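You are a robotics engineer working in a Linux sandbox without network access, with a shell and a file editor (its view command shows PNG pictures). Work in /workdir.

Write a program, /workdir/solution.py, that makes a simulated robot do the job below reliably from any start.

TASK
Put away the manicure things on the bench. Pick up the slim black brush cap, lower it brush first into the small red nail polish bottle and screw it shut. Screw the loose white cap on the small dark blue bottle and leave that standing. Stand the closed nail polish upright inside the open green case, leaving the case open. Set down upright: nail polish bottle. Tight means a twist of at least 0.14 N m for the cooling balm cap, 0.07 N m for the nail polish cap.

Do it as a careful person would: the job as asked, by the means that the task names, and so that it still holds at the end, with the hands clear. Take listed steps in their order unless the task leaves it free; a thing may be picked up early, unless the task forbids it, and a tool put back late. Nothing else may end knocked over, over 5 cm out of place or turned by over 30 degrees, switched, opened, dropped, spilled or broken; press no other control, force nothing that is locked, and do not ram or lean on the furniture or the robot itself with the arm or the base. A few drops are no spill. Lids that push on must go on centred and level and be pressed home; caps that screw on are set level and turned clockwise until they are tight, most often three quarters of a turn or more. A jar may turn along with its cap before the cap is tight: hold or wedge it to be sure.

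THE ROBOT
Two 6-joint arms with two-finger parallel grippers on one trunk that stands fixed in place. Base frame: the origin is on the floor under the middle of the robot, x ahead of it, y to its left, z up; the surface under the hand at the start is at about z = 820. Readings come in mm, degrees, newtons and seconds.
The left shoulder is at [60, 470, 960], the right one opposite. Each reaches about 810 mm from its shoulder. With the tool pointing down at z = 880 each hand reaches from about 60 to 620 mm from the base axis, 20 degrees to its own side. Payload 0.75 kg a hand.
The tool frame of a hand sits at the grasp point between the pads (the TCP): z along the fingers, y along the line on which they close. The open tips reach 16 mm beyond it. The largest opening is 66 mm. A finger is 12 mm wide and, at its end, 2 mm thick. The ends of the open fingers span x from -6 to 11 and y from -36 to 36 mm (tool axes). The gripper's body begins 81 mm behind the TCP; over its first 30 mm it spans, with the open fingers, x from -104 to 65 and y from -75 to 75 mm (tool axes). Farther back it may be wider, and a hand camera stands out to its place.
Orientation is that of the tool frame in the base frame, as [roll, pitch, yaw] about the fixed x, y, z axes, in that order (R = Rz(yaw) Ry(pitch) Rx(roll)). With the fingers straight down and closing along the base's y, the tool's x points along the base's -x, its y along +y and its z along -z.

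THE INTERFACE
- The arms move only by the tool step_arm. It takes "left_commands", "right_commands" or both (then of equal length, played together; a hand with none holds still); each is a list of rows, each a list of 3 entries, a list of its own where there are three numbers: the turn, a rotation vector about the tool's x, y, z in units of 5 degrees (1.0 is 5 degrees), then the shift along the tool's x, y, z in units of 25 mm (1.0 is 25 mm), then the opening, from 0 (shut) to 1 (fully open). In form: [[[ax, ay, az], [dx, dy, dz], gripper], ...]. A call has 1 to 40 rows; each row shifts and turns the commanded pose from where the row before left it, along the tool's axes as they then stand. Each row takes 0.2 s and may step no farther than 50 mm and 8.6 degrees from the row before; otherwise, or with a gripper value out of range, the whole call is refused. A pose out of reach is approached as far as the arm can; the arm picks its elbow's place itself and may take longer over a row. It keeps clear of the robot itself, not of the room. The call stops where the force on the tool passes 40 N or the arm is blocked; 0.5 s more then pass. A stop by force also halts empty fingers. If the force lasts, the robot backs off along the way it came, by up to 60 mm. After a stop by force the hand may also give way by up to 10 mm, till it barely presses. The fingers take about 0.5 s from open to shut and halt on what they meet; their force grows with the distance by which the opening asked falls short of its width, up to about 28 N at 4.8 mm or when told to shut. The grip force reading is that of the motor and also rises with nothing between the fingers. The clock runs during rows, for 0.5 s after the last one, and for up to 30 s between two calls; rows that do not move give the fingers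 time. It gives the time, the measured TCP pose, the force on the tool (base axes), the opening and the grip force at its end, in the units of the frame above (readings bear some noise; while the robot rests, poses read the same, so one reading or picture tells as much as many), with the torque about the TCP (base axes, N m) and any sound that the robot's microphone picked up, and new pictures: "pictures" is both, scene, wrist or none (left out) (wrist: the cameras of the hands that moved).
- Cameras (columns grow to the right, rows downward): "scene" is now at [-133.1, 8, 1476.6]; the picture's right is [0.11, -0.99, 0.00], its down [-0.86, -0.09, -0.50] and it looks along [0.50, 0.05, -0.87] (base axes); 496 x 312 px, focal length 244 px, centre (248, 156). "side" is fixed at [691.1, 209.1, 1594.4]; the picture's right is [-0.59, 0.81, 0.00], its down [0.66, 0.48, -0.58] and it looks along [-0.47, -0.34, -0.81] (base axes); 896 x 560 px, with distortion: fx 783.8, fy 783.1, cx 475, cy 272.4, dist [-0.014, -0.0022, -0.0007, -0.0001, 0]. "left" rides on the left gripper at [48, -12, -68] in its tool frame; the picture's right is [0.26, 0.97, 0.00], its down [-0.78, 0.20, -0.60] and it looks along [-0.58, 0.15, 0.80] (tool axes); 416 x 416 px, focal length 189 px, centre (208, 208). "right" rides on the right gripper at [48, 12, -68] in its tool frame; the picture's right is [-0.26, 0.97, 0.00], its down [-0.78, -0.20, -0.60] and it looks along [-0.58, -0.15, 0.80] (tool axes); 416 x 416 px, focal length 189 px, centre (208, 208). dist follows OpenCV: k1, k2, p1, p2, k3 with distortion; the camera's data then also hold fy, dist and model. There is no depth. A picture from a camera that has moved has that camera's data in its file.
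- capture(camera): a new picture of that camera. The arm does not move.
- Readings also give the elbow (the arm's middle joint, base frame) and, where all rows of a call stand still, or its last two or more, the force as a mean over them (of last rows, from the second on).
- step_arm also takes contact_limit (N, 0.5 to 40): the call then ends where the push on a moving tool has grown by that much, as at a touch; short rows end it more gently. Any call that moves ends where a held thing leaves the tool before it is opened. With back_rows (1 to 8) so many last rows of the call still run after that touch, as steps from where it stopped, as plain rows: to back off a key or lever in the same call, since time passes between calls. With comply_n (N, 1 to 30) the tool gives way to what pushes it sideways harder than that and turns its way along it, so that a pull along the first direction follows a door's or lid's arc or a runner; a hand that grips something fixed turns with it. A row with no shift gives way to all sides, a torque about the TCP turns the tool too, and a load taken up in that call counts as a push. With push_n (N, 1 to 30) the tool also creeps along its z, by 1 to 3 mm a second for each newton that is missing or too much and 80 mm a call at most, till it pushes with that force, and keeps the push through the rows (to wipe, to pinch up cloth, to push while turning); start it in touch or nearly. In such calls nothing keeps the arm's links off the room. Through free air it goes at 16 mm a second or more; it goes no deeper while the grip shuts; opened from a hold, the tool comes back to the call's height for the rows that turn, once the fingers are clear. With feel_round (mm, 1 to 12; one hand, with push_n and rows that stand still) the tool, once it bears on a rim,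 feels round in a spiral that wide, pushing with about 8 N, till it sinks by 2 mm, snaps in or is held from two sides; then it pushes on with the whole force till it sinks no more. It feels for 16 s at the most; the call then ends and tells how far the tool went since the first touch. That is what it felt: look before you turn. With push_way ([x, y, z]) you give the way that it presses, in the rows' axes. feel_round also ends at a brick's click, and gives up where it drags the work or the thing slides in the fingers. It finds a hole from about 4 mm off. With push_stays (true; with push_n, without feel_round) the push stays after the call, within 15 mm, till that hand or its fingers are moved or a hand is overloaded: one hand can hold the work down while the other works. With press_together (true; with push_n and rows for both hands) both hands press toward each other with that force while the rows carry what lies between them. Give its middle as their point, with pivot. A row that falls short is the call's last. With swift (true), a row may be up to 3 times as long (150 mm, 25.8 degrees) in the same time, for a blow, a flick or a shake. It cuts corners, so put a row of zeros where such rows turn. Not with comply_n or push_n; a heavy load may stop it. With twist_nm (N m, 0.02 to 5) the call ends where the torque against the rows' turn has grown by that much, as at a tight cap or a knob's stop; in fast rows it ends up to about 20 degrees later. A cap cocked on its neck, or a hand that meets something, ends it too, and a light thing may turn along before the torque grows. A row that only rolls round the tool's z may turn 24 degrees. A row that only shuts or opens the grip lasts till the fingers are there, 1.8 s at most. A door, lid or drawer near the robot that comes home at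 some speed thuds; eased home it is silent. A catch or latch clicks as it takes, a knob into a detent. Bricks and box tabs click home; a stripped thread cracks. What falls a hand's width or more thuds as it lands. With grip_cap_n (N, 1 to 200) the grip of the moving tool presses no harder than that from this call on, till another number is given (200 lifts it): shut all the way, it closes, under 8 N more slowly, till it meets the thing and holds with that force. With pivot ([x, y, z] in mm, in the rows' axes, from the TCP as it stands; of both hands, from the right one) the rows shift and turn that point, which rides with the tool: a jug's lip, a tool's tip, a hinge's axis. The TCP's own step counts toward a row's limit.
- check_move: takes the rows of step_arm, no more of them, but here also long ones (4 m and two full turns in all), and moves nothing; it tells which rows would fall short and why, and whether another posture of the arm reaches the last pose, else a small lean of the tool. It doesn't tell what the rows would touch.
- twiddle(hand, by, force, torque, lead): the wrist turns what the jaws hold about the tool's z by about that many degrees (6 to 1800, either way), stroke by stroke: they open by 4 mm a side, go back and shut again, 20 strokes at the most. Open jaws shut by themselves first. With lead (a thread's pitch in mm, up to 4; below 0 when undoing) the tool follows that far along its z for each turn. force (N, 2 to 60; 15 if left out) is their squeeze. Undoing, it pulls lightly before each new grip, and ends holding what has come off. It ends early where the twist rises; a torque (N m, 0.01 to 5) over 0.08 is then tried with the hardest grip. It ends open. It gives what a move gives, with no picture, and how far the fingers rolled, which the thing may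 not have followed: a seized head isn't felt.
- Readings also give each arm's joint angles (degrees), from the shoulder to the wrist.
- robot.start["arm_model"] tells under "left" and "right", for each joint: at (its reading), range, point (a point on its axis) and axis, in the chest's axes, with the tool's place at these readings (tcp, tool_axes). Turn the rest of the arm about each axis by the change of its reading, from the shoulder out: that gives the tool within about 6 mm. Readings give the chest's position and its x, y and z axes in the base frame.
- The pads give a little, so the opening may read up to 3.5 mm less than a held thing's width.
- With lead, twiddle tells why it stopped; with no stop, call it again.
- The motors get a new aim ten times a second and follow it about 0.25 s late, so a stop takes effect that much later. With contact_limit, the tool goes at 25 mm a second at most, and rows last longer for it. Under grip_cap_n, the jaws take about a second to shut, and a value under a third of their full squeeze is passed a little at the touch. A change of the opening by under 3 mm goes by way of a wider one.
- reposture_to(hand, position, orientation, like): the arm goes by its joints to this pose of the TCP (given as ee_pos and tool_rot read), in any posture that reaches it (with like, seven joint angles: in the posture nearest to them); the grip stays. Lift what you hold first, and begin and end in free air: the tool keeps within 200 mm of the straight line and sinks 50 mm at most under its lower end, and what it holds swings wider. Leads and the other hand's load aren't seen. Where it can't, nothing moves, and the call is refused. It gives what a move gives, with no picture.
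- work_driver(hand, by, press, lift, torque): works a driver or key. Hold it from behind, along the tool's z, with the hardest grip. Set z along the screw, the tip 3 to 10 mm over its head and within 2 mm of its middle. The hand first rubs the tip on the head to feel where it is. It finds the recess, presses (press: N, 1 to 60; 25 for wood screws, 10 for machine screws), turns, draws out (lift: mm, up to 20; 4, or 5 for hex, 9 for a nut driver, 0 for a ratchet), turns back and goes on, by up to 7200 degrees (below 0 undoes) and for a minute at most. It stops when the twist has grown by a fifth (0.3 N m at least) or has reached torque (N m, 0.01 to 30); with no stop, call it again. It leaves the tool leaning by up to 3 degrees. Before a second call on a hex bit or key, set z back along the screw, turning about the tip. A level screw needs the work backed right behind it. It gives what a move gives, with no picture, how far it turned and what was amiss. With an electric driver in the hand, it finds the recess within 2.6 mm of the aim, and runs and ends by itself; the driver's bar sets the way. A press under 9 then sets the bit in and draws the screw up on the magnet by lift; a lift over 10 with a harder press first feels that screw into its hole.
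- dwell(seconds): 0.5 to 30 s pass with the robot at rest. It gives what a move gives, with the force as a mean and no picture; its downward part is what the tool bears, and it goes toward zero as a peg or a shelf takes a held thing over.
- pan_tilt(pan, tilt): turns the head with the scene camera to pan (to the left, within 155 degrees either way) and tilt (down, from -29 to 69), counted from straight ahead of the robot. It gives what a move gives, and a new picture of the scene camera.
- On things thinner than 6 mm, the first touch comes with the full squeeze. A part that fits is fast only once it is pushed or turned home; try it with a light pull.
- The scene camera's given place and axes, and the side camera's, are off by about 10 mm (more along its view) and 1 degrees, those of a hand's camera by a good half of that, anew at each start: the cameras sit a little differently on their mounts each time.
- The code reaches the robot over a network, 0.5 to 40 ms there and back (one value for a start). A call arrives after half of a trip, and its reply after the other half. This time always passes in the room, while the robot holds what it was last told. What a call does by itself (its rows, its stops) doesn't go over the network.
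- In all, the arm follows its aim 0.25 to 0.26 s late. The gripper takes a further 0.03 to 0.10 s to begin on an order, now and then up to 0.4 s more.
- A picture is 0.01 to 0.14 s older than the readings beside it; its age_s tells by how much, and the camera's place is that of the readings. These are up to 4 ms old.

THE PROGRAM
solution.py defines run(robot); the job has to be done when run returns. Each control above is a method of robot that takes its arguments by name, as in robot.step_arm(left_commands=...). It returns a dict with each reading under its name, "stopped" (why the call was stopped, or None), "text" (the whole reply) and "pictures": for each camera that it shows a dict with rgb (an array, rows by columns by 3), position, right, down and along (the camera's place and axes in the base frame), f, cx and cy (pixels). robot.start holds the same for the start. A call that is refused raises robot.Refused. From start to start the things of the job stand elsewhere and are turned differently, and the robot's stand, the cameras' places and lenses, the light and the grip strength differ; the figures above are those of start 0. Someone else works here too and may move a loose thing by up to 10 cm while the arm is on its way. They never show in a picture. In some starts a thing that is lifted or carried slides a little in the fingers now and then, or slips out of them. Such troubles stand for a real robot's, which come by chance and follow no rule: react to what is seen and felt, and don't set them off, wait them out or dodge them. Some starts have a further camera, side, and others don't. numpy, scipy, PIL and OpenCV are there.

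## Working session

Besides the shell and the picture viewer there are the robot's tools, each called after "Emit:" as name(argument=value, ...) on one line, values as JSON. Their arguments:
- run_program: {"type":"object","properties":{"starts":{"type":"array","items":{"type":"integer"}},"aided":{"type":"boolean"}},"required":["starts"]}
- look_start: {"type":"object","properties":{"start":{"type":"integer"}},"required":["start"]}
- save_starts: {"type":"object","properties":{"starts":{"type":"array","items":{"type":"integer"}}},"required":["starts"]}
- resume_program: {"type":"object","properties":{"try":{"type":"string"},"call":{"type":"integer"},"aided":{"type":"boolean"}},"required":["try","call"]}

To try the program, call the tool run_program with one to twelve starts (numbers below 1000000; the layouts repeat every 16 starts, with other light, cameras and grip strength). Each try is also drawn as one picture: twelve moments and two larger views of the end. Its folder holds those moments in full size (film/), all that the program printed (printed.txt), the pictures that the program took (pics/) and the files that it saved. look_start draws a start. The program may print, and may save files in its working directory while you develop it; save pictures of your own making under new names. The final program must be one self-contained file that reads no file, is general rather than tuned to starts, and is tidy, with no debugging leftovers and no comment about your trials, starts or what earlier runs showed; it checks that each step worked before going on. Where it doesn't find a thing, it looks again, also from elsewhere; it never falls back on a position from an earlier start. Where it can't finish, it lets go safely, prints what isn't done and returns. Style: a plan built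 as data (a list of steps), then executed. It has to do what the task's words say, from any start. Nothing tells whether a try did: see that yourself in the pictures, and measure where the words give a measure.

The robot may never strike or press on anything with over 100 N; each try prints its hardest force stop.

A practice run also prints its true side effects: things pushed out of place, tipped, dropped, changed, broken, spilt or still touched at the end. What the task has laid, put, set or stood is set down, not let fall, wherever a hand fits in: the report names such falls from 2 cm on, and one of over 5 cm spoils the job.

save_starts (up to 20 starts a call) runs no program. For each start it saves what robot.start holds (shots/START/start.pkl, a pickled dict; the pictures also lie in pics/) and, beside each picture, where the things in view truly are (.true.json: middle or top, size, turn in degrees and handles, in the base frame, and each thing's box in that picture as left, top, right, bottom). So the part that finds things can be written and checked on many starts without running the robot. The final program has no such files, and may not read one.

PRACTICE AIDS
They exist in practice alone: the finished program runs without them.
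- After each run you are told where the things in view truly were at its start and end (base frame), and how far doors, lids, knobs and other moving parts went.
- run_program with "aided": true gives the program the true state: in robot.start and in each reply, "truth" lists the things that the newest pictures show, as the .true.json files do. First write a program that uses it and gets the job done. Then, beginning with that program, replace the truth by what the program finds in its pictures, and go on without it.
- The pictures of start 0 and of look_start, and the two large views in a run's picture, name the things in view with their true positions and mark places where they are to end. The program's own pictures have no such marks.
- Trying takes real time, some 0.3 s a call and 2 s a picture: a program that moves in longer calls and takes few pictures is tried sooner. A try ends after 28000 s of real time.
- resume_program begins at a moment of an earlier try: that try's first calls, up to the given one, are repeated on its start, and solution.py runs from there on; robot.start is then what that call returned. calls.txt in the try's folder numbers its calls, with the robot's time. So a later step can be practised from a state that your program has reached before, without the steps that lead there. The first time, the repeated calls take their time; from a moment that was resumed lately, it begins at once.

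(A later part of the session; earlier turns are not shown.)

```bash
cd /workdir; cat src/g_world.py src/h_hands.py
```

```text
# ------------------------------------------------------ what is on the bench

OPEN, CAPPED, SCREWED, TIGHT = range(4)
SLIDE = 14.0  # how far a carried thing may slide down unnoticed

# Where the fingers take a thing: the height on its axis, the width there, and whether it has flats.
Grip = collections.namedtuple("Grip", "height width square")

# The hands' places for a look over the whole bench: x, y of the left, y of the right.
SURVEY = [(310, (70, -320)), (310, (200, -200)), (310, (330, -70)), (410, (330, -90)), (410, (90, -300))]


class Thing:
    """One of the job's things. It rests at a pose, or an arm holds it, or it is lost from sight.

    Shared are the heights of a low and a high grip, at which two hands can hold it at once.
    """

    def __init__(self, name, shape, grip=None, shared=()):
        self.name, self.shape, self.grip = name, shape, grip
        self.shared = [grip._replace(height=height) for height in shared]
        self.home = self.rest = self.arm = self.in_hand = self.held_at = None
        self.lost, self.dropped = True, False

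    @property
    def pose(self):
        return self.arm.pose @ self.in_hand if self.arm else self.rest

    @property
    def middle(self):
        return self.pose(self.shape.middle)

    @property
    def upright(self):
        return self.pose.R[2, 2] > 0.95

    @property
    def grips(self):
        return [self.grip]

    @property
    def held_crosswise(self):
        return bool(self.arm) and self.in_hand.R[2, 2] > -0.5

    def hand_to(self, arm, pose=None, grip=None):
        """Note that an arm holds it from now on, or that none does."""
        self.rest, self.held_at = pose or self.pose, grip or self.held_at
        self.arm, self.in_hand = arm, arm and arm.pose.inverse() @ self.rest


class Bottle(Thing):
    """A bottle, which takes in its cap once that is on. Seats are the heights of the cap's foot, loose and screwed."""

    def __init__(self, name, shape, grip, shared, cap, seats, torque):
        super().__init__(name, shape, grip, shared)
        self.bare, self.cap, self.seats, self.torque = shape, cap, seats, torque
        self.reach_stage(OPEN)

    def reach_stage(self, stage):
        self.stage, self.seat = stage, self.seats[stage >= SCREWED]
        self.shape = self.bare.topped(self.cap.shape, self.seat) if stage > OPEN else self.bare
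        self.cap_grip = self.cap.grip._replace(height=self.cap.grip.height + self.seat)

    @property
    def grips(self):
        return [self.grip] + [self.cap_grip] * (self.stage >= SCREWED)

    @property
    def held_by_cap(self):
        return bool(self.arm) and self.held_at.width == self.cap.grip.width


class World:
    """What is known about the bench and the things on it."""

    def __init__(self, rig):
        self.rig = rig
        brush = Thing("brush cap", BRUSH, Grip(45, 14.6, False), (34, 50))
        cap = Thing("white cap", BALM_CAP, Grip(11, 22.9, False), (6, 14))
        self.polish = Bottle("nail polish", POLISH, Grip(16, 26.2, True), (12, 27), brush, (10.0, 8.0), 0.07)
        self.balm = Bottle("blue bottle", BALM, Grip(21, 31.2, False), (16, 31), cap, (56.3, 53.0), 0.14)
        self.case = Thing("green case", CASE)
        self.z, self.clutter, self.surveys = BENCH_ABOUT, None, 0

    @property
    def things(self):
        bottles = [self.polish, self.balm]
        return bottles + [bottle.cap for bottle in bottles if bottle.stage == OPEN] + [self.case]

    @property
    def placed(self):
        return [thing for thing in self.things if thing.pose]

    def load(self, arm):
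        return next((thing for thing in self.things if thing.arm is arm), None)

    def body(self, arm):
        thing = self.load(arm)
        if not thing:
            return Body(max(arm.width, arm.grip))
        points = thing.pose(thing.shape.points[::5])
        return Body(arm.width, arm.pose.inverse()(np.vstack([points, points - UP * SLIDE])))

    def space(self, arm=None, without=(), more=()):
        """The obstacles, less some things; for an arm, with the other hand and less its own load."""
        clouds = [thing.pose(thing.shape.points) for thing in self.placed
                  if thing not in without and not (arm and thing.arm is arm)]
        if arm:
            other = self.rig.other(arm)
            clouds.append(other.pose(Body(other.width).points))
        return Space(self.z, self.clutter, clouds + list(more))

    def look(self, arm):
        other = self.rig.other(arm)
        return self.rig.look(arm).behind([other.pose(finger(FINGER_BODY, side, other.width)) for side in (-1, 1)])

    def survey(self, arms):
        """Look over the bench with some hands, each time from other places."""
        views, tilted = [], turn([0, -20, 0]) @ DOWN
        shift = yaw(137 * self.surveys)[:, 0] * 30 * bool(self.surveys)
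        self.surveys += 1
        for x, y in SURVEY:
            self.rig.move({arm: Pose(shift + [x, y[arm.side < 0], self.z + 210], tilted) for arm in arms}, 170, 2)
            views += [self.rig.look(arm) for arm in arms]
        return views

    def calibrate(self):
        """Fit the arms' errors to pictures from many postures, and find everything in the same pictures."""
        views, close = self.survey(self.rig.arms), []
        for roll, width in ((-100, FULL_OPEN), (0, 45), (100, FULL_OPEN)):
            for arm in self.rig.arms:
                arm.grip = width
            self.rig.move({arm: arm.facing([350, 200 * arm.side, self.z + 160], roll=-arm.side * roll)
                           for arm in self.rig.arms}, 170, 2)
            close += [self.rig.look(arm) for arm in self.rig.arms]
        calibration = Calibration(self.rig.arms)
        for arm in self.rig.arms:
            calibration.find_mount(arm, [view for view in close if view.arm is arm])
        calibration.add(views + close, (28, 4))
        self.z = calibration.z
        views += close
        for _ in range(3):
            if all([self.search(thing, views, SEEN) for thing in self.things if thing.lost]):
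                self.clutter = clutter_cells(views, self.z, self.things)
                return
            views += self.survey(self.rig.arms)
        raise Trouble("not all the things are to be seen")

    def views_of(self, thing, views):
        """The views, with whatever stands before the thing counted as hidden."""
        def nearer(view):
            return [other.pose(points) for other in self.placed for points, _ in other.shape.parts
                    if other is not thing and not other.lost
                    and norm(other.pose(points.mean(0)) - view.camera.p) < norm(thing.middle - view.camera.p)]
        return [view.behind(nearer(view)) for view in views]

    def confirm(self, thing, views):
        """Fit a resting thing anew; it is lost if the views don't show it there."""
        angles = (0, 180) if not thing.upright else (0, -30, 30) if thing.shape.period == 90 else (0,)
        starts = [Pose(thing.middle, yaw(angle) @ thing.pose.R) @ Pose(-thing.shape.middle) for angle in angles]
        pose, score = best_fit(thing.shape, self.views_of(thing, views), starts, ON_BENCH)
        if score < SEEN:
            thing.lost = True
            self.search(thing, views, SURE, 130)
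            raise Trouble(f"the {thing.name} is not where it was")
        thing.rest = pose
        if pose.R[:, 2] @ starts[0].R[:, 2] < 0:
            raise Trouble(f"the {thing.name} lies the other way round")

    def confirm_held(self, thing, views):
        """Fit anew how a thing sits in the fingers, where it may have slid."""
        tool, views = thing.arm.pose, self.views_of(thing, views)
        starts = [thing.pose.shifted(-UP * slide) for slide in (0, 7, 14, 21, 28)]
        pose, score = best_fit(thing.shape, views, starts, [3, 0.7, 5, 1, 5, 3], tool.R)
        if score < 0.75 * SEEN:
            raise Trouble(f"the {thing.name} can't be made out in the fingers")
        if abs((pose(thing.shape.middle) - thing.middle) @ tool.R[:, 2]) < 2.8:
            pose = fit_shape(thing.shape, views, thing.pose, [3, 0.7, 0, 1, 5, 3], (7, 4, 2), tool.R)[0]
        thing.hand_to(thing.arm, pose)

    def search(self, thing, views, least, within=300):
        """Look for a lost thing in some views, standing or lying; tells whether it was found."""
        near = thing.pose and thing.pose.p
        pose, score = find(thing.shape, views, self.z, False, near, within)
        if score < SURE and thing.grip:
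            pose, score = max((pose, score), find(thing.shape, views, self.z, True, near, within),
                              key=lambda fit: fit[1])
        if score >= least:
            thing.rest, thing.lost = pose, False
            if thing.home is None or thing.upright and not thing.dropped:
                thing.home = pose.p
            thing.dropped = False
        return score >= least


# ------------------------------------------------------------ the hands' skills

STANDOFF = 60.0  # how far back along the fingers a hand looks before it goes in
LIFT = 28.0
OPENING = 18.0  # how much wider than a thing the fingers open
LEANS = (0, 12, -12, 24, -24, 36, -36, 48, -48)
CROSSWISE = (90, -90, 78, -78, 102, -102, 66, -66, 114, -114)

# An arm, where it takes a thing, and the tool's pose in the thing's frame.
Grasp = collections.namedtuple("Grasp", "arm grip tool")


def grasp_pose(grip, around, lean, depth=7.0):
    """The tool's pose on a thing: turned around its axis, leaning from it, the axis so deep in the fingers."""
    R = yaw(around) @ turn([0, lean, 0]) @ DOWN
    return Pose(UP * grip.height - depth * R[:, 2], R)


def standing(place, cost=0.0):
    """Goals for a thing that is to stand at a place, turned any way."""
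    return [(cost, Pose(place, yaw(angle))) for angle in range(0, 360, 15)]


def straightened(pose, place):
    return Pose(place, swing(pose.R[:, 2], UP) @ pose.R)


class Stop:
    """Costs of a hand's stop at a thing: it comes and goes along its fingers, or lifts the thing."""

    def __init__(self, arm, grip, space, lift=LIFT, unwound=False):
        self.arm, self.space, self.lift, self.unwound = arm, space, lift, unwound
        self.body = Body(grip.width + OPENING)

    def poses(self, pose):
        return [pose.shifted(UP * self.lift), pose.backed(STANDOFF), pose]

    def strain(self, pose):
        if pose.R[2, 2] > -0.5 or self.arm.chain.stretch(pose) < 10:
            return BLOCKED
        roll = self.arm.chain.sense * self.arm.joints_for(pose)[5]
        wish = (roll + ROLL_END) / 150 if self.unwound else 0.1 * abs(roll) / ROLL_END
        return max(map(self.arm.strain, self.poses(pose))) + wish

    def risk(self, pose):
        return max(self.space.risk(self.body, at) for at in self.poses(pose) + [pose.backed(STANDOFF / 2)])

    def best(self, goals, tool):
        """The cost of the best of some (cost, pose) goals for a thing so held, and the tool's pose there."""
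        return cheapest([(cost + self.strain(goal @ tool), goal @ tool) for cost, goal in goals], self.risk)


class Hands:
    """Moves that carry things about, each of them checked."""

    def __init__(self, rig, world):
        self.rig, self.world = rig, world

    def travel(self, arm, goal, speed=130.0):
        """Go to a pose by a way that is clear; a load is carried no higher than need be."""
        world, load = self.world, self.world.load(arm)
        space, body = world.space(arm), world.body(arm)
        if space.risk(body, arm.pose) >= BLOCKED:
            self.rig.move({arm: arm.pose.shifted(UP * LIFT) if load else arm.pose.backed(STANDOFF)}, 50)

        def raised(pose, level):
            pose = pose.shifted(UP * max(0, world.z + level - pose(body.points)[:, 2].min()))
            while arm.chain.stretch(pose) < 14 and pose.p[0] > 200:
                pose = pose.shifted(-5 * yaw(arm.heading(pose.p))[:, 0])
            return pose

        def way(level):
            aims, last = [], arm.pose
            for stop in (raised(last, level), raised(goal, level), goal):
                if norm(stop.p - last.p) + norm(turn_of(stop.R.T @ last.R)) > 3:
                    aims += arm.path_to(arm.joints_for(stop), speed, aims[-1] if aims else None)
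                    aims, last = aims + aims[-1:], stop
            return aims or [arm.aim]

        def risk(aims):
            risks = [space.risk(body, arm.tool_at(q), comfort=24) for q in aims]
            return max(risks) + 0.1 * sum(risks)

        liked = 120 if not load and norm((goal.p - arm.pose.p)[:2]) > 50 else 0
        ways = [(abs(level - liked) / 200, way(level)) for level in (0, 30, 55, 85, 120, 160, 200)]
        self.rig.play({arm: cheapest(ways, risk, np.inf)[1]}, 1)

    def park(self, arm):
        """Take a hand out of the other's way; a load stays upright."""
        place = np.array([290, 380 * arm.side, self.world.z + 200])
        if norm(arm.pose.p - place) > 25:
            kept = Pose(place, yaw(arm.heading(place) - arm.heading(arm.pose.p)) @ arm.pose.R)
            self.travel(arm, kept if self.world.load(arm) else arm.facing(place, 10), 160)

    def plan_pick(self, thing, goals, lift=LIFT, grips=None, leans=LEANS, lean_cost=0.6, unwound=False):
        """The best grasp from which a thing can reach one of its goals, and its cost."""
        space, options = self.world.space(without=[thing]), []
        itself = Space(-np.inf, [[0, 0]], [thing.pose(thing.shape.points)])
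        free = [arm for arm in self.rig.arms if not self.world.load(arm)]
        depths = (7.0,) if thing.upright else (7.0, 12.0)
        for arm, grip, lean, depth in itertools.product(free, grips or thing.grips, leans, depths):
            here = Stop(arm, grip, space, unwound=unwound and not goals)
            tools = [grasp_pose(grip, around, lean, depth) for around in range(0, 360, 90 if grip.square else 15)]
            strains = [here.strain(thing.pose @ tool) for tool in tools]
            if min(strains) >= BLOCKED or itself.risk(here.body, thing.pose @ tools[0]) >= BLOCKED:
                continue
            cost = lean_cost * abs(abs(lean) - leans[0]) / 48 + (depth - 7) / 5
            cost += Stop(arm, grip, space, lift, unwound).best(goals, tools[0])[0] if goals else 0
            options += [(cost + strain, (here, Grasp(arm, grip, tool))) for strain, tool in zip(strains, tools)]
        cost, option = cheapest(options, lambda option: option[0].risk(thing.pose @ option[1].tool))
        return cost, option and option[1]

    def close_on(self, thing, grasp):
        """From the standoff, go in to a thing and grip it."""
        arm, goal = grasp.arm, thing.pose @ grasp.tool
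        self.rig.settle(arm, goal.backed(STANDOFF), 3, 8, tries=3)
        self.rig.settle(arm, goal.backed(9), 1.5, 3, speed=70, tries=4)
        self.rig.settle(arm, goal)
        self.rig.set_grip(arm, 0)
        if not -4.5 < arm.width - grasp.grip.width < 3.5:
            self.rig.set_grip(arm, grasp.grip.width + OPENING)
            self.rig.move({arm: goal.backed(STANDOFF)}, 60)
            thing.lost = not thing.arm
            raise Trouble(f"the fingers missed the {thing.name}")

    def take(self, thing, grasp):
        """Grip a resting thing."""
        if not grasp:
            raise Trouble(f"no hand can get at the {thing.name}")
        arm = grasp.arm
        self.park(self.rig.other(arm))
        arm.grip = grasp.grip.width + OPENING
        self.travel(arm, (thing.pose @ grasp.tool).backed(STANDOFF))
        self.world.confirm(thing, [self.world.look(arm)])
        self.close_on(thing, grasp)
        aside = arm.pose.inverse()(thing.pose(UP * grasp.grip.height))[1]
        thing.hand_to(arm, thing.pose.shifted(-aside * arm.pose.R[:, 1]), grasp.grip)

    def lift(self, thing, height=LIFT):
        arm = thing.arm
        self.rig.settle(arm, arm.pose.shifted(UP * height), 9, 5, tries=3)
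        if not arm.holds(thing.held_at):
            raise Trouble(f"the {thing.name} did not stay in the fingers")

    def carry(self, thing, goals, lift=LIFT, unwound=False):
        """Bring a held thing over the best of its goals; gives that place."""
        arm = thing.arm
        self.park(self.rig.other(arm))
        stop = Stop(arm, thing.held_at, self.world.space(without=[thing]), lift, unwound)
        pose = stop.best(goals, thing.in_hand.inverse())[1]
        if not pose:
            raise Trouble(f"the hand can't bring the {thing.name} to its place")
        self.travel(arm, pose.shifted(UP * lift), 100)
        return pose(thing.in_hand.p)

    def hold_at(self, thing, place, within, height, askew=3.0, tries=9):
        """Hold a thing with its foot at a place, and upright if it leans by more than askew."""
        arm = thing.arm
        pose = straightened(thing.pose, place) @ thing.in_hand.inverse()
        if angle_between(thing.pose.R[:, 2], UP) < askew or not arm.reaches(pose):
            pose = arm.pose.shifted(place - thing.pose.p)
        self.rig.settle(arm, pose, within, height, thing.in_hand.p, 40, tries)

    def lower(self, thing, place):
        """Lower a thing until its foot rests at a place."""
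        self.hold_at(thing, place + UP * 7, 1.5, 3, askew=5, tries=5)
        for _ in range(3):
            if thing.pose.p[2] > place[2] + 0.7:
                self.rig.shift(thing.arm, place - UP - thing.pose.p, speed=20)
        return thing.pose.p[2] < place[2] + 2.5

    def release(self, thing, z):
        """Let go of a thing that stands on the level z, draw back and see that it stays."""
        arm = thing.arm
        thing.hand_to(None, straightened(thing.pose, np.r_[thing.pose.p[:2], z]))
        self.rig.set_grip(arm, thing.held_at.width + OPENING)
        self.rig.move({arm: arm.pose.backed(STANDOFF)}, 60)
        self.world.confirm(thing, [self.world.look(arm)])

    def bring(self, thing, goals, lift=LIFT, into=None):
        """Pick a thing up, unless it is held, and stand it at one of its goals, which may lie in another thing."""
        if not thing.arm:
            self.take(thing, self.plan_pick(thing, goals, lift)[1])
            self.lift(thing)
        place = self.carry(thing, goals, lift)
        views = [self.world.look(thing.arm)]
        self.world.confirm_held(thing, views)
        if into:
            place = into.pose.inverse()(place)
            self.world.confirm(into, views)
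            place = into.pose(place)
        self.lower(thing, place)
        self.release(thing, place[2])

    def plan_meeting(self, thing, grip, tools, turning):
        """Where a hand holds a thing out to the other, and the best of some tool poses on it for that one."""
        arm, other = thing.arm, self.rig.other(thing.arm)
        own, theirs = Body(thing.held_at.width + OPENING), Body(grip.width + OPENING)
        space, options = self.world.space(without=[thing]), []
        palm = cKDTree(thing.in_hand.inverse()(PALM))
        tools = [tool for tool in tools if palm.query(tool(theirs.points))[0].min() > 10]
        for tilt, roll, tool in itertools.product((45,) if turning else (45, 62), range(0, 360, 15), tools):
            R = turn([-tilt * arm.side, 0, 0]) @ DOWN @ yaw(roll)
            askew = angle_between(R @ thing.in_hand.R @ tool.R[:, 2], [0, arm.side, -1])
            if askew > (10 if turning else 30):
                continue
            for x, y, height in itertools.product((320, 360), (0, -50, 50), (75, 110, 145, 180)):
                pose = Pose([x, y, self.world.z + height] - R @ thing.in_hand(UP * grip.height), R)
                wound = turning * (arm.chain.sense * arm.joints_for(pose)[5] + 180)
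                cost = (height + wound + askew) / 150 + arm.strain(pose) + other.strain(pose @ thing.in_hand @ tool)
                options.append((cost, (pose, tool)))

        def risk(option):
            pose, taking = option[0], option[0] @ thing.in_hand @ option[1]
            poses = [pose @ Pose(R=yaw(roll)) for roll in range(0, 360, 45)] if turning else [pose]
            return max([space.risk(own, at, 24) for at in poses]
                       + [space.risk(theirs, taking.backed(back), 24) for back in (0, STANDOFF)])

        option = cheapest(options, risk)[1]
        if not option:
            raise Trouble("there is no room for the hands to meet")
        return option

    def meet(self, thing, grip, tools, turning=False):
        """Hold a thing out to the other hand, which grips it too."""
        arm, other = thing.arm, self.rig.other(thing.arm)
        meeting, tool = self.plan_meeting(thing, grip, tools, turning)
        self.park(other)
        self.travel(arm, meeting, 100)
        other.grip = grip.width + OPENING
        self.travel(other, (thing.pose @ tool).backed(STANDOFF))
        self.world.confirm_held(thing, [self.world.look(arm), self.world.look(other)])
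        self.close_on(thing, Grasp(other, grip, tool))
        thing.hand_to(other, grip=grip)

    def draw_back(self, arm):
        """Open a hand and draw it back from what the other hand holds."""
        self.rig.set_grip(arm, arm.width + OPENING)
        self.rig.move({arm: arm.pose.backed(STANDOFF)}, 70)

    def hand_over(self, thing):
        """Pass a thing that is held crosswise to the other hand, which takes it from its top."""
        arm, grip = thing.arm, max(thing.grips + thing.shared, key=lambda grip: grip.height)
        around = bearing(thing.in_hand.R[1])
        around -= wrap(around, 90) * grip.square
        self.meet(thing, grip, [grasp_pose(grip, around + half, 0) for half in (0, 180)])
        self.draw_back(arm)

    def let_go(self, arm):
        """Lower what a hand holds to the bench, wherever it is, and open the fingers."""
        thing = self.world.load(arm)
        drop = thing.pose(thing.shape.points)[:, 2].min() - self.world.z
        with contextlib.suppress(Trouble):
            self.rig.settle(arm, arm.pose.shifted(-UP * drop), 5, 2, speed=25, tries=4)
        thing.hand_to(None)
        self.rig.set_grip(arm, thing.held_at.width + OPENING)

    def watch(self, arm, point, subjects=()):
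        """Bring a free hand to where its camera sees a point from the side, clear of a hand that turns over it."""
        world, body, options = self.world, Body(FULL_OPEN), []
        turning = sweep(CIRCLE, (75, 110), (112, 140), (112, 240)) + [*point[:2], world.z]
        space, between = world.space(arm, more=[turning]), world.space(without=subjects).solids
        for lean, swerve, away, height in itertools.product((45, 28), (0, 22, -22, 44, -44), (140, 175, 210),
                                                            (70, 105, 140)):
            place = point[:2] - away * yaw(arm.heading(point) + swerve)[:2, 0]
            pose = Pose([*place, world.z + height], arm.facing(point, lean, swerve=swerve).R)
            options.append((away / 100 + height / 100 + arm.strain(pose), pose))

        def further(pose):
            line = subdivide([pose(arm.eye().p), point], 8)
            return space.risk(body, pose, comfort=24) + 3 * (between.query(line)[0].min() < 22)

        pose = cheapest(options, further)[1]
        if pose:
            arm.grip = FULL_OPEN
            self.travel(arm, pose, 160)
        return bool(pose)
```

```bash
cd /workdir; cat src/i_job.py src/j_plan.py
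```

```text
# ------------------------------------------------------------------- the job

WORK_AREA = np.array(list(itertools.product(range(315, 480, 10), range(-330, 331, 10))), float)
NEAR_HOME = 30.0  # how far from its first place the blue bottle may be left
CASE_FLOOR = np.array([0.0, -3.0, 3.0])
IDLE_TORQUE = 0.06  # what the wrist reads while it turns freely


class Job:
    """The steps of the job. Each does nothing if its aim is already reached."""

    def __init__(self, robot):
        self.rig = Rig(robot)
        self.world = World(self.rig)
        self.hands = Hands(self.rig, self.world)

    def calibrate(self):
        if self.world.clutter is None:
            self.world.calibrate()

    def spots(self, thing, wish, count=3):
        """The best free spots of the bench for a thing, as (cost, place); wish gives each place's own cost."""
        room = self.world.space(without=[thing]).room(WORK_AREA) - thing.shape.radius
        places = np.c_[WORK_AREA, np.full(len(room), self.world.z)]
        costs = wish(places) + (np.maximum(0, 55 - room) / 25) ** 2 + BLOCKED * (room < 18)
        spots = []
        for i in np.argsort(costs):
            if len(spots) < count and all(norm(places[i] - place) > 25 for _, place in spots):
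                spots.append((costs[i], places[i]))
        return spots

    def goals(self, thing, wish):
        return [goal for cost, place in self.spots(thing, wish) for goal in standing(place, cost)]

    @staticmethod
    def upright_reach(arm, places, height):
        """The cost of reaching down to some places from this height over them."""
        spare = arm.chain.upper + arm.chain.fore - np.linalg.norm(
            places + UP * (height + arm.chain.hand) - arm.chain.shoulder, axis=-1)
        return (np.maximum(0, 30 - spare) / 20) ** 2 + BLOCKED * (spare < 12)

    def turning_cost(self, arm, bottle, place):
        """The cost of a hand's turning a bottle's cap all round at a place."""
        space, body = self.world.space(without=[bottle, bottle.cap]), Body(bottle.cap.grip.width + OPENING)
        over = place + UP * (bottle.cap_grip.height + 7)
        return (self.upright_reach(arm, place, bottle.cap_grip.height + 7 + STANDOFF)
                + max(space.risk(body, arm.facing(over, roll=roll)) for roll in range(0, 360, 30)))

    def make_room(self, bottle):
        """Have a bottle stand where a hand can get its cap and turn it all round."""
        world, cap = self.world, bottle.cap
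        if bottle.stage == TIGHT or bottle.held_by_cap:
            return
        extra = {arm: 0.0 for arm in self.rig.arms}
        if bottle.stage == OPEN:
            extra = {arm: BLOCKED * (cap.arm is not arm) if cap.arm else
                     min(3.0, self.upright_reach(arm, cap.pose.p, cap.grip.height + 7 + STANDOFF))
                     + norm(cap.pose.p - arm.chain.shoulder) / 100 for arm in extra}
        extra = {arm: cost - min(extra.values()) for arm, cost in extra.items()}
        here = bottle.pose.p
        staying = min(cost + self.turning_cost(arm, bottle, here) for arm, cost in extra.items())
        if bottle.arm:
            staying = np.inf
        if staying < 1.2:
            return
        spots = []
        for arm, cost in extra.items():
            def wish(places):
                far = np.linalg.norm(places - bottle.home, axis=1)
                return (far / 200 + 0.7 * (bottle is world.balm and far > NEAR_HOME)
                        + self.upright_reach(arm, places, bottle.cap_grip.height + 7 + STANDOFF))
            spots += [(cost + own, self.turning_cost(arm, bottle, place), place)
                      for own, place in self.spots(bottle, wish, 8) if cost + own < BLOCKED]
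        spots = sorted(spots, key=lambda spot: spot[0] + spot[1])[:3]
        if not spots:
            raise Trouble(f"there is no room for the {bottle.name}")
        if staying > spots[0][1] + 0.6:
            least = spots[0][0] + spots[0][1]
            self.hands.bring(bottle, [goal for a, b, place in spots for goal in standing(place, a + b - least)])

    def put_cap_on(self, bottle):
        """Pick up a bottle's cap and lower it onto the neck, watched by both hands' cameras."""
        world, hands, cap = self.world, self.hands, bottle.cap
        if bottle.stage > OPEN:
            return
        mouth = bottle.bare.height
        lift = mouth - bottle.seat + SLIDE + 8
        seats = standing(bottle.pose(UP * bottle.seat))
        if not cap.arm:
            hands.take(cap, hands.plan_pick(cap, seats, lift, lean_cost=6, unwound=True)[1])
            hands.lift(cap)
        hands.carry(cap, seats, lift, unwound=True)
        arm, other = cap.arm, self.rig.other(cap.arm)
        world.confirm(bottle, [world.look(arm)])
        eyes = [arm] + [other] * hands.watch(other, bottle.pose(UP * mouth), [bottle, cap])
        for _ in range(4):
            views = [world.look(eye) for eye in eyes]
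            world.confirm_held(cap, views)
            world.confirm(bottle, views[:1])
            off = bottle.pose(UP * (mouth + 4)) - cap.pose.p
            if norm(off[:2]) < 0.7 and abs(off[2]) < 3:
                break
            hands.hold_at(cap, bottle.pose(UP * (mouth + 4)), 0.45, 1.5)
        for height in np.arange(mouth - 4, bottle.seat + 7, -9):
            hands.hold_at(cap, bottle.pose(UP * height), 0.8, 3, askew=90, tries=4)
        hands.lower(cap, bottle.pose(UP * bottle.seat))
        world.confirm_held(cap, [world.look(eye) for eye in eyes])
        if cap.pose.p[2] > bottle.pose.p[2] + bottle.seat + 7:
            hands.lift(cap, lift)
            raise Trouble(f"the {cap.name} did not go onto the neck")
        cap.hand_to(None)
        bottle.reach_stage(CAPPED)
        bottle.hand_to(arm, grip=bottle.cap_grip)

    def take_cap(self, bottle):
        """Grip the cap of a standing bottle straight from above, with the wrist unwound."""
        self.hands.take(bottle, self.hands.plan_pick(bottle, [], grips=[bottle.cap_grip], leans=[0], unwound=True)[1])

    @staticmethod
    def well_gripped(bottle, arm):
        return arm.grip == 0 and abs(arm.width - bottle.cap_grip.width) < 2.5

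    def coaxial(self, bottle, arm):
        """Whether a hand holds a bottle's cap so that a roll of the wrist turns it cleanly."""
        held = arm.pose.inverse() @ bottle.pose
        pad = held(UP * bottle.cap_grip.height) - [0, 0, 7]
        return (self.well_gripped(bottle, arm) and norm(pad[:2]) < 3 and abs(pad[2]) < 5
                and angle_between(held.R[:, 2], -UP) < 5)

    def screw(self, bottle):
        """Press the cap on and turn it clockwise; the thread has taken if the bottle then lifts with it."""
        world, rig, hands = self.world, self.rig, self.hands
        if bottle.stage > CAPPED:
            return
        if bottle.arm and not (self.coaxial(bottle, bottle.arm) and bottle.arm.roll < -60):
            hands.release(bottle, world.z)
        if not bottle.arm:
            self.take_cap(bottle)
        arm, other = bottle.arm, rig.other(bottle.arm)
        eyes = [arm] + [other] * hands.watch(other, bottle.pose(UP * bottle.bare.height), [bottle])
        rig.twist(arm, ROLL_END - arm.roll, push_n=8, push_way=list(-arm.chain.forward(arm.aim).R[2]))
        foot = np.r_[bottle.pose.p[:2], world.z]
        bottle.hand_to(arm, straightened(bottle.pose, foot))
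        hands.lift(bottle, 20)
        views = [world.look(eye) for eye in eyes]
        turns = [Pose(R=yaw(angle)) for angle in range(0, bottle.shape.period, 30)]
        stayed = best_fit(bottle.bare, views, [straightened(bottle.pose, foot) @ t for t in turns], ON_BENCH)
        came = best_fit(bottle.bare, views, [bottle.pose @ t for t in turns], [3, 3, 3, 2, 2, 15])
        if stayed[1] > came[1]:
            bottle.cap.hand_to(arm, bottle.pose @ Pose(UP * bottle.seat))
            bottle.hand_to(None, stayed[0])
            bottle.reach_stage(OPEN)
            hands.lift(bottle.cap, bottle.bare.height - bottle.seat)
            raise Trouble(f"the thread of the {bottle.cap.name} did not take")
        bottle.hand_to(arm, came[0])
        bottle.reach_stage(SCREWED)

    def tighten(self, bottle):
        """Hold the bottle in one hand and turn the cap with the other until the torque says it is tight."""
        hands = self.hands
        if bottle.stage == TIGHT:
            return
        if not bottle.arm:
            self.take_cap(bottle)
            hands.lift(bottle)
        arm, holder = bottle.arm, self.rig.other(bottle.arm)
        arounds = range(0, 360, 90 if bottle.grip.square else 15)
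        hands.meet(bottle, bottle.grip, [grasp_pose(bottle.grip, around, 90) for around in arounds], turning=True)
        try:
            for _ in range(4):
                if not (self.coaxial(bottle, arm) and arm.roll < 70):
                    self.regrip(bottle)
                if self.turn_tight(bottle, arm):
                    bottle.reach_stage(TIGHT)
                    break
            else:
                raise Trouble(f"the {bottle.cap.name} did not get tight")
            if not self.well_gripped(bottle, arm):
                self.regrip(bottle)
        finally:
            if self.well_gripped(bottle, arm):
                bottle.hand_to(arm, grip=bottle.cap_grip)
            hands.draw_back(self.rig.other(bottle.arm))

    def turn_tight(self, bottle, arm):
        """Turn a cap in small steps until the torque is twice what is asked, or the fingers slip above that asked.

        The joint sticks and slips, so the torque is a mean over some steps. A cap that slips
        wanders out of the fingers, so the turning ends when they close in.
        """
        width, torques, slipping = arm.width, [], 0
        while arm.roll < ROLL_END - 2 and arm.width > width - 1.2 and len(torques) < 60:
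            self.rig.twist(arm, 2, rest=0)
            torques.append(arm.torque - IDLE_TORQUE)
            load = sum(torques[-6:]) / 6 / bottle.torque
            slipping += load > 1.2
            if load > 2.1 or slipping > 18:
                return True
        return False

    def regrip(self, bottle):
        """While one hand holds a bottle crosswise, the other takes its cap anew with the wrist unwound."""
        rig, holder, arm = self.rig, bottle.arm, self.rig.other(bottle.arm)
        rig.set_grip(arm, bottle.cap_grip.width + OPENING)
        rig.move({arm: arm.pose.backed(25)}, 50)
        tools = [grasp_pose(bottle.cap_grip, around, 0) for around in range(0, 360, 10)]
        tool = min(tools, key=lambda tool: arm.strain(bottle.pose @ tool) * 30
                   + arm.chain.sense * arm.joints_for(bottle.pose @ tool)[5])
        rig.move({arm: (bottle.pose @ tool).backed(25)})
        self.world.confirm_held(bottle, [self.world.look(arm), self.world.look(holder)])
        rig.settle(arm, bottle.pose @ tool)
        rig.set_grip(arm, 0)
        if not self.well_gripped(bottle, arm):
            raise Trouble(f"the fingers missed the {bottle.cap.name}")

    def set_aside(self, bottle):
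        """Stand a closed bottle on the bench, where the hand that reaches the case can get it."""
        case = self.world.case
        if not bottle.arm:
            return
        shoulder = min((arm.chain.shoulder for arm in self.rig.arms), key=lambda place: norm(case.pose.p - place))
        self.hands.bring(bottle, self.goals(bottle, lambda places: (
            (np.maximum(0, np.linalg.norm(places - shoulder, axis=1) - 560) / 90) ** 2
            + self.upright_reach(bottle.arm, places, 120)
            + np.linalg.norm(places - case.pose.p, axis=1) / 300)))

    def put_back(self, bottle):
        """Stand a bottle where it stood at first."""
        home, arm = bottle.home, bottle.arm
        if bottle.held_by_cap:
            self.hands.bring(bottle, self.goals(bottle, lambda places: (
                self.upright_reach(arm, places, 130) + np.linalg.norm(places - home, axis=1) / 25)))
        if bottle.arm or norm((bottle.pose.p - home)[:2]) > NEAR_HOME:
            shifts = [(0, 0, 0)] + [yaw(angle)[:, 0] * 15 for angle in (120, 180, 240)]
            self.hands.bring(bottle, [goal for shift in shifts for goal in standing(home + shift, norm(shift) / 40)])

    def stowed(self, bottle):
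        place = self.world.case.pose.inverse()(bottle.pose.p)
        return not bottle.arm and bottle.upright and abs(place[0]) < 36 and abs(place[1]) < 20

    def stow(self, bottle):
        """Stand a bottle in the open case."""
        case = self.world.case
        if not self.stowed(bottle):
            self.hands.bring(bottle, standing(case.pose(CASE_FLOOR)), lift=36 + SLIDE + 8, into=case)
        if not self.stowed(bottle):
            raise Trouble(f"the {bottle.name} does not stand in the case")

    def take_stock(self):
        """See what the hands still hold, and find what is lost."""
        world = self.world
        for arm in self.rig.arms:
            thing = world.load(arm)
            if thing and not arm.holds(thing.held_at):
                thing.hand_to(None)
                thing.lost = thing.dropped = True
        free = [arm for arm in self.rig.arms if not world.load(arm)]
        for arms in (free, self.rig.arms):
            lost = [thing for thing in world.things if thing.lost]
            if lost and arms:
                for arm in sorted(self.rig.arms, key=lambda arm: arm.pose.p[2]):
                    self.hands.park(arm)
                views = world.survey(arms)
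                for thing in lost:
                    world.search(thing, views, SEEN)
        for thing in world.things:
            if thing.lost:
                raise Trouble(f"the {thing.name} is nowhere to be seen")

    def set_down(self, arm):
        """Stand what a hand holds on a free spot nearby."""
        thing = self.world.load(arm)
        if thing:
            self.hands.bring(thing, self.goals(thing, lambda places: (
                self.upright_reach(arm, places, 130) + np.linalg.norm(places - thing.home, axis=1) / 200)))

    def right_fallen(self):
        """Pick up what lies on its side, and turn it upright by passing it to the other hand."""
        hands = self.hands
        for thing in self.world.things:
            if not thing.arm and not thing.upright:
                for arm in self.rig.arms:
                    self.set_down(arm)
                hands.take(thing, hands.plan_pick(thing, [], grips=thing.shared[:1], leans=CROSSWISE)[1])
                hands.lift(thing)
            if thing.held_crosswise:
                hands.hand_over(thing)

    def clear_hands(self):
        """Set down whatever is still held, and take both hands away."""
        for arm in self.rig.arms:
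            with contextlib.suppress(Trouble):
                self.set_down(arm)
            if self.world.load(arm):
                self.hands.let_go(arm)
        for arm in self.rig.arms:
            self.hands.park(arm)


# ------------------------------------------------------------------ the plan

TRIES_A_STEP, TRIES_IN_ALL = 6, 20

# Each step: what it does, the method that does it, and the bottles that it is about.
PLAN = [
    ("look over the bench", Job.calibrate),
    ("find the things", Job.take_stock),
    ("right what has fallen", Job.right_fallen),
    ("make room for the nail polish", Job.make_room, "polish"),
    ("lower the brush cap into the nail polish", Job.put_cap_on, "polish"),
    ("screw the brush cap on", Job.screw, "polish"),
    ("tighten the brush cap", Job.tighten, "polish"),
    ("set the nail polish down", Job.set_aside, "polish"),
    ("make room for the blue bottle", Job.make_room, "balm"),
    ("put the white cap on the blue bottle", Job.put_cap_on, "balm"),
    ("screw the white cap on", Job.screw, "balm"),
    ("tighten the white cap", Job.tighten, "balm"),
    ("leave the blue bottle standing in its place", Job.put_back, "balm"),
    ("stand the nail polish in the case", Job.stow, "polish"),
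    ("take the hands away", Job.clear_hands),
]


def carry_out(job, plan):
    """Go through a plan, from its top again after any trouble; gives the steps that are left undone."""
    failures, done = collections.Counter(), 0
    while sum(failures.values()) < TRIES_IN_ALL and max(failures.values(), default=0) < TRIES_A_STEP:
        for index, (words, step, *bottles) in enumerate(plan):
            try:
                step(job, *[getattr(job.world, name) for name in bottles])
            except Trouble as trouble:
                print(f"Could not {words}: {trouble}.")
                failures[index] += 1
                done = index if bottles else done
                break
        else:
            return []
    return plan[done:-1]


def run(robot):
    job = Job(robot)
    undone = carry_out(job, PLAN)
    if undone and job.world.clutter is not None:
        with contextlib.suppress(Trouble):
            job.clear_hands()
    print("Not done: " + "; ".join(step[0] for step in undone) + "." if undone else "The job is done.")
```

```bash
cd /workdir; cat dev/trace.py dev/mk.sh dev/show.sh dev/drop.py dev/lib.py dev/sub.py dev/a19.py; ls runs; df -h . | tail -1
```

```text
# ---- dev harness: tracing, pictures, resume states
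import pickle,time,sys,traceback
np.set_printoptions(precision=1,suppress=True,linewidth=200)
class Proxy:
    def __init__(s,r,n=0): s.r=r; s.n=n; s.start=r.start; s.Refused=r.Refused; s.last=r.start; s.truth={}; s.see(r.start)
    def see(s,rep):
        for t in rep.get('truth',[]):
            if 'centre' in t: s.truth[t['name']]=t
    def __getattr__(s,k):
        f=getattr(s.r,k)
        def g(**kw):
            s.n+=1; rep=f(**kw); s.see(rep)
            if 'clock' in rep: s.last=rep
            for l in rep['text'].split('\n'):
                if 'sound' in l.lower() or 'heard' in l.lower(): log('SOUND',l[:120])
            if rep.get('stopped'): log('STOP',rep['stopped'][:150])
            return rep
        return g
LOG=open('log.txt','w'); PICS=[]; G={}; VIEWS=[]
def log(*a,loud=False):
    P=G.get('P'); t='[%d %.0fs]'%(P.n,P.last.get('clock',0)) if P else ''
    print(t,*a,file=LOG,flush=True)
    if loud: print(t,*a)
TN={'nail polish':'nail polish bottle','blue bottle':'cooling balm bottle','brush cap':'nail polish cap','white cap':'cooling balm cap','green case':'travel soap case'}
def desc(th):
    z=G['job'].world.z; p=th.pose; t=G['P'].truth.get(TN[th.name]); h=getattr(th,'bare',th.shape).height/2 if th.grip else 18
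    s='%s %s tilt%.1f'%(th.name,p.p-[0,0,z],angle_between(p.R[:,2],UP))
    if th.arm: s+=' inhand%s a%.1f w%.1f'%(th.in_hand(UP*th.held_at.height)-[0,0,7] if th.held_at else '',angle_between(th.in_hand.R[:,2],-UP),th.arm.width)
    if t: s+=' | err%s tilt%s yaw%s'%(p(UP*h)-t['centre']-G.get('off',0),t['tilt'],t['yaw'])
    return s
def crop(v,P,half,out=200,marks=()):
    c=v.project(P); k=out/(2*half); M=np.array([[k,0,out/2-k*c[0]],[0,k,out/2-k*c[1]]])
    im=cv2.warpAffine(np.uint8(np.clip(v.rgb*215,0,255)),M,(out,out),flags=cv2.INTER_CUBIC)
    for pts,col in marks:
        for u in np.atleast_2d(pts):
            if len(u): cv2.circle(im,tuple(np.round((M@[*u,1])*4).astype(int)),3,col,-1,cv2.LINE_AA,2)
    return im
def shot(th,views,tag):
    for v in views:
        S=Sighting(th.shape,th.pose,v,2); m=abs(S.misfit(th.pose))<1; d=max((th.middle-v.camera.p)@v.camera.R[:,2],30)
        im=crop(v,th.middle,max(th.shape.height*.8,32)*189/d,200,[(S.edges[m],(0,255,0)),(S.edges[~m],(255,0,0))])[::-1,::-1].copy()
        cv2.putText(im,'%d %s %s'%(G['P'].n,v.arm.hand[0],tag),(2,12),0,.42,(255,0,255),1); PICS.append(im)
def wrapm(cls,name,after):
    f=getattr(cls,name)
    def g(self,*a,**k):
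        t=time.process_time(); ok=False; r=None
        try: r=f(self,*a,**k); ok=True; return r
        finally: after(self,a,k,r,ok,time.process_time()-t)
    setattr(cls,name,g)
_bf=best_fit
def best_fit(*a,**k):
    r=_bf(*a,**k); G['score']=r[1]; G.setdefault('scores',[]).append(round(r[1],2)); return r
CASES=[]
def _pre(name):
    f=getattr(World,name)
    def g(self,th,views):
        t=G['P'].truth.get(TN[th.name])
        CASES.append(dict(n=G['P'].n,name=th.name,stage=getattr(th,'stage',0),p=th.pose.p,R=th.pose.R,tool=th.arm and (th.arm.pose.p,th.arm.pose.R),truth=t,off=G.get('off',0),z=self.z,
            views=[(np.uint8(np.clip(v.rgb*160,0,255)),v.camera.p,v.camera.R,np.packbits(v.hidden),v.f,v.centre) for v in self.views_of(th,views)]))
        return f(self,th,views)
    setattr(World,name,g)
_pre('confirm'); _pre('confirm_held')
def _c(self,a,k,r,ok,t): log(' fit %.2f'%G['score'],desc(a[0]),'' if ok else 'FAIL'); shot(a[0],a[1],'%.2f'%G['score'])
wrapm(World,'confirm',_c); wrapm(World,'confirm_held',_c)
wrapm(World,'search',lambda s,a,k,r,ok,t:log(' search',r,len(a[1]),desc(a[0]) if a[0].pose else a[0].name))
def _g(g): return g and '%s lean%.0f q6 %.0f h%.0f'%(g.arm.hand,angle_between(g.tool.R[:,2],-UP),G['q'](g),g.grip.height)
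def _p(s,a,k,r,ok,t): G['q']=lambda g:g.arm.joints_for(a[0].pose@g.tool)[5]; log(' plan',a[0].name,r and '%.2f'%r[0],r and _g(r[1]),'%.1fs'%t)
wrapm(Hands,'plan_pick',_p)
def _a(a): return '%s %s q6 %.0f F%s w%.1f'%(a.hand[0],a.pose.p-[0,0,G['job'].world.z],a.q[5],a.force.round(0),a.width)
wrapm(Hands,'travel',lambda s,a,k,r,ok,t:log('  travel',_a(a[0]),'off',a[0].pose.p-a[1].p,'%.1fs'%t))
wrapm(Rig,'settle',lambda s,a,k,r,ok,t:log('  settle',_a(a[0]),'off',a[0].pose(a[4] if len(a)>4 else (0,0,0))-a[1](a[4] if len(a)>4 else (0,0,0))))
wrapm(Rig,'set_grip',lambda s,a,k,r,ok,t:log('  grip',_a(a[0])))
def _tw(s,a,k,r,ok,t):
    if a[1]>2: log('  twist %.0f'%a[1],_a(a[0]),'T %.2f'%a[0].torque)
    else: G.setdefault('tq',[]).append('%.0f'%(100*a[0].torque))
wrapm(Rig,'twist',_tw)
wrapm(Job,'turn_tight',lambda s,a,k,r,ok,t:log('  tight',r,_a(a[1]),' '.join(G.pop('tq',[])),[G['P'].truth.get(TN[x.name],{}).get('yaw') for x in (a[0],a[0].cap)]))
wrapm(Job,'screw',lambda s,a,k,r,ok,t:G['n0']!=G['P'].n and log('  screwed',G['scores'][-2:],desc(a[0])))
wrapm(Hands,'plan_meeting',lambda s,a,k,r,ok,t:log(' meeting',r and r[0].p,'%.1fs'%t))
wrapm(Hands,'lower',lambda s,a,k,r,ok,t:log('  lower',r,_a(a[0].arm) if a[0].arm else ''))
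def save(job):
    P=job.rig.robot; job.rig.robot=None
    import io
    class Pk(pickle.Pickler):
        def persistent_id(self,o):
            if type(o) is Tone: return [k for k,v in globals().items() if v is o][0]
            if isinstance(o,type) and globals().get(o.__name__) is o and o.__module__==Pose.__module__: return o.__name__
    Pk(open('state_%d.pkl'%P.n,'wb')).dump((job,G.get('off',0))); job.rig.robot=P
def load(path):
    class Up(pickle.Unpickler):
        def persistent_load(self,k): return globals()[k]
    return Up(open(path,'rb')).load()
def finish():
    if PICS:
        for i in range(0,len(PICS),40):
            ims=PICS[i:i+40]; ims=ims+[ims[0]*0]*(-len(ims)%8); cv2.imwrite('sheet%d.png'%(i//40),np.vstack([np.hstack(ims[j:j+8]) for j in range(0,len(ims),8)])[...,::-1])
    pickle.dump(CASES,open('cases.pkl','wb'))
def _cal(s,a,k,r,ok,t):
    P=G['P']; e=[th.pose.p[:2]-P.truth[TN[th.name]]['centre'][:2] for th in s.placed if TN[th.name] in P.truth]
    if e: G['off']=np.r_[np.median(e,0),s.z-820]
    log('z %.1f'%s.z,G.get('off'),'%.0fs'%t)
wrapm(World,'calibrate',_cal)
def traced(words,step):
    def g(job,*a):
        G['n0']=G['P'].n; G['words']=words
        if G.get('saved')!=G['P'].n and job.world.clutter is not None: save(job); G['saved']=G['P'].n
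        try: step(job,*a)
        except Trouble as t: log('TROUBLE',words,':',t); raise
        finally:
            if G['n0']!=G['P'].n: log('== (from %d)'%G['n0'],words)
    return g
PLAN=[(w,traced(w,s),*b) for w,s,*b in PLAN]
_run=run; _Job=Job
def run(robot):
    global Job,TRIES_IN_ALL
    TRIES_IN_ALL=ATTEMPTS
    P=G['P']=Proxy(robot,int(STATE.split('_')[-1][:-4]) if STATE else 0)
    def make(r):
        global Job
        Job=_Job
        if STATE:
            job,G['off']=load(STATE); job.rig.robot=P
            for a in job.rig.arms: a.read(robot.start)
        else: job=Job(P)
        G['job']=job; return job
    Job=make
    try: _run(P)
    except Exception: log(traceback.format_exc()[-700:],loud=True)
    finally: finish()
#!/bin/bash
# build a traced development version: mk.sh [attempts] [state] [extra file]
cd /workdir; (cat src/*.py; cat dev/trace.py; echo "ATTEMPTS=${1:-4}"; if [ -n "$2" ]; then echo "STATE='/workdir/runs/$2.pkl'"; else echo "STATE=None"; fi; [ -n "$3" ] && cat $3) > solution.py; python3 -m py_compile solution.py
#!/bin/bash
# show.sh RUN [from call] [to call]: log without routine settle lines
awk -F'[][ ]' -v a=${2:-0} -v b=${3:-9999} '$2>=a && $2<=b' /workdir/runs/$1/log.txt | grep -v "${4:-  settle}" | sed -E 's/ [0-9]+s\]/]/; s/  +/ /g; s/\[ /[/g; s/\. /  /g; s/  +/ /g' | cut -c1-170
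import os
DROPS={'5':['brush cap','nail polish3','blue bottle3'],'7':['nail polish0','white cap','nail polish3'],'8':['brush cap','white cap','blue bottle3']}[os.getcwd().split('start')[-1]]
_carry=Hands.carry
def carry(self,thing,goals,*a,**k):
    key=thing.name+str(getattr(thing,'stage',''))
    if key in DROPS:
        DROPS.remove(key); arm=thing.arm; rng=np.random.default_rng(G['P'].n)
        place=G['job'].spots(thing,lambda p:np.linalg.norm(p-[370,-60*(arm.side<0)+60*(arm.side>0),0],axis=1)/20,1)[0][1]
        for _ in range(200):
            pose=arm.facing(place+UP*(thing.held_at.height*.6+38),rng.uniform(55,62),rng.uniform(-150,150),rng.uniform(-50,50))
            if arm.reaches(pose) and self.world.space(arm).risk(self.world.body(arm),pose)<BLOCKED: break
        self.park(self.rig.other(arm)); self.travel(arm,pose); self.rig.set_grip(arm,60); self.rig.move({arm:arm.pose.backed(80)}); self.rig.set_grip(arm,0)
        raise Trouble('test drop of '+key)
    return _carry(self,thing,goals,*a,**k)
Hands.carry=carry
import glob,pickle,sys,time,json
sys.path.insert(0,'/workdir/dev')
for _f in sorted(glob.glob('/workdir/src/*.py')): exec(compile(open(_f).read(),_f,'exec'))
np.set_printoptions(precision=2,suppress=True,linewidth=170)
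def load003(s):
    L=pickle.load(open(f'/workdir/runs/003_start{s}/log.pkl','rb')); arms={h:Arm(h,L[0]['r']) for h in HANDS}; Vs=[]
    for l in L[1:]:
        for h in HANDS:
            if h in l['r']['pictures']:
                arms[h].read(l['r']); v=View(arms[h],l['r']['pictures'][h]); v.tag=l['tag']; Vs.append(v)
    return arms,Vs
from truth import truth
def calibrated(s):
    arms,Vs=load003(s); E,z=pickle.load(open(f'/workdir/dev/cal{s}.pkl','rb'))
    for h in HANDS: arms[h].errors=E[h]
    for v in Vs: v.update()
    return arms,Vs,z
def crop(v,P,half=24,out=240,marks=()):
    c=v.project(P); k=out/(2*half); M=np.array([[k,0,out/2-k*c[0]],[0,k,out/2-k*c[1]]])
    im=cv2.warpAffine(np.uint8(np.clip(v.rgb*215,0,255)),M,(out,out),flags=cv2.INTER_CUBIC)
    for pts,col in marks:
        for u in np.atleast_2d(pts): cv2.circle(im,tuple(np.round((M@[*u,1])*4).astype(int)),4,col,-1,cv2.LINE_AA,2)
    return im
def sheet(ims,n,name='/workdir/v/a.png'):
    ims=ims+[ims[0]*0]*(-len(ims)%n); cv2.imwrite(name,np.vstack([np.hstack(ims[i:i+n]) for i in range(0,len(ims),n)])[...,::-1])
def case_view(t):
    im,p,R,hid,f,c=t; v=View.__new__(View); v.f=f; v.centre=c; v.rgb=np.float32(im)/160; v.size=np.array(im.shape[1::-1])
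    v.grey=v.rgb.mean(2); v.smooth=cv2.GaussianBlur(v.rgb,(0,0),0.8); v.camera=Pose(p,R); v.hidden=np.unpackbits(hid)[:v.grey.size].reshape(v.grey.shape)>0; v.cues={}; v.masks={}
    return v
def cases(pattern,name=None):
    for f in sorted(glob.glob('/workdir/runs/'+pattern+'/cases.pkl')):
        for c in pickle.load(open(f,'rb')):
            if name is None or c['name']==name:
                c['run']=f.split('/')[-2]; yield c
def load_run(run,n=16):
    """arms and first n views of a run, from its pics"""
    d='/workdir/runs/'+run+'/pics/'; st=pickle.load(open('/workdir/shots/0/start.pkl','rb'))
    def pic(f):
        j=json.load(open(f[:-4]+'.json')); j['rgb']=cv2.imread(f)[...,::-1]; return j
    arms={h:Arm(h,st) for h in HANDS}; V=[]
    for k,f in enumerate([f for f in sorted(glob.glob(d+'*.png')) if f.split('/')[-1][:3]!='000' and '.' not in f.split('/')[-1][:-4]][:n]):
        j=pic(f); a=arms[f.split('_')[-1][:-4]]
        cam=Pose(j['position'],Rotation.from_matrix(np.c_[j['right'],j['down'],j['along']]).as_matrix())
        a.q=a.chain.inverse(cam@a.mount.inverse()); a.width=45 if k in(12,13) else 66; V.append(View(a,j))
    return list(arms.values()),V
def calib(arms,V):
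    C=Calibration(arms)
    for a in arms: C.find_mount(a,[v for v in V[10:16] if v.arm is a])
    C.add(V,(28,4)); return C
def sub(p,*pairs):
    p='/workdir/'+p; s=open(p).read()
    for a,b in pairs:
        if isinstance(a,tuple):
            i=s.index(a[0]); j=s.index(a[1],i) if a[1] else len(s); s=s[:i]+b+s[j:]
        else:
            assert a in s,(p,a); s=s.replace(a,b)
    open(p,'w').write(s)
from lib import *
import collections
SH={'blue bottle':(BALM,BALM_CAP,(56.3,53)),'nail polish':(POLISH,BRUSH,(10,8)),'white cap':(BALM_CAP,),'brush cap':(BRUSH,),'green case':(CASE,)}
res=collections.defaultdict(list)
for c in cases(sys.argv[1],sys.argv[2] if len(sys.argv)>2 else None):
    S=SH[c['name']]; sh=S[0] if not c['stage'] else S[0].topped(S[1],S[2][c['stage']>=2])
    V=[case_view(t) for t in c['views']]; P=Pose(c['p'],c['R'])
    if c['tool']: p,s=best_fit(sh,V,[P.shifted(-UP*k) for k in (0,7,14,21,28)],[3,0.7,5,1,5,3],c['tool'][1])
    else: p,s=best_fit(sh,V,[P],ON_BENCH)
    e=p(UP*S[0].height/2)-c['truth']['centre']-c['off'] if c['truth'] else np.zeros(3)
    res[c['name'],bool(c['tool']),c['stage']>0,len(V)].append('%.2f(%.1f %.1f)'%(s,norm(e[:2]),e[2]))
for k in sorted(res): print(k,' '.join(sorted(res[k])[:12]))
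002_start0
003_start0
003_start10
003_start12
003_start14
003_start6
004_start0
005_start0
006_start0
007_start0
008_start0
009_start0
010_start0
011_start0
012_start0
013_start0
014_start0
015_start0
016_start1
016_start2
016_start3
016_start4
017_start1
018_start1
019_start1
019_start2
019_start3
019_start4
020_start4
020_start5
020_start6
021_start5
021_start7
021_start8
/dev/vda        252G  2.3G   79G   3% /
```

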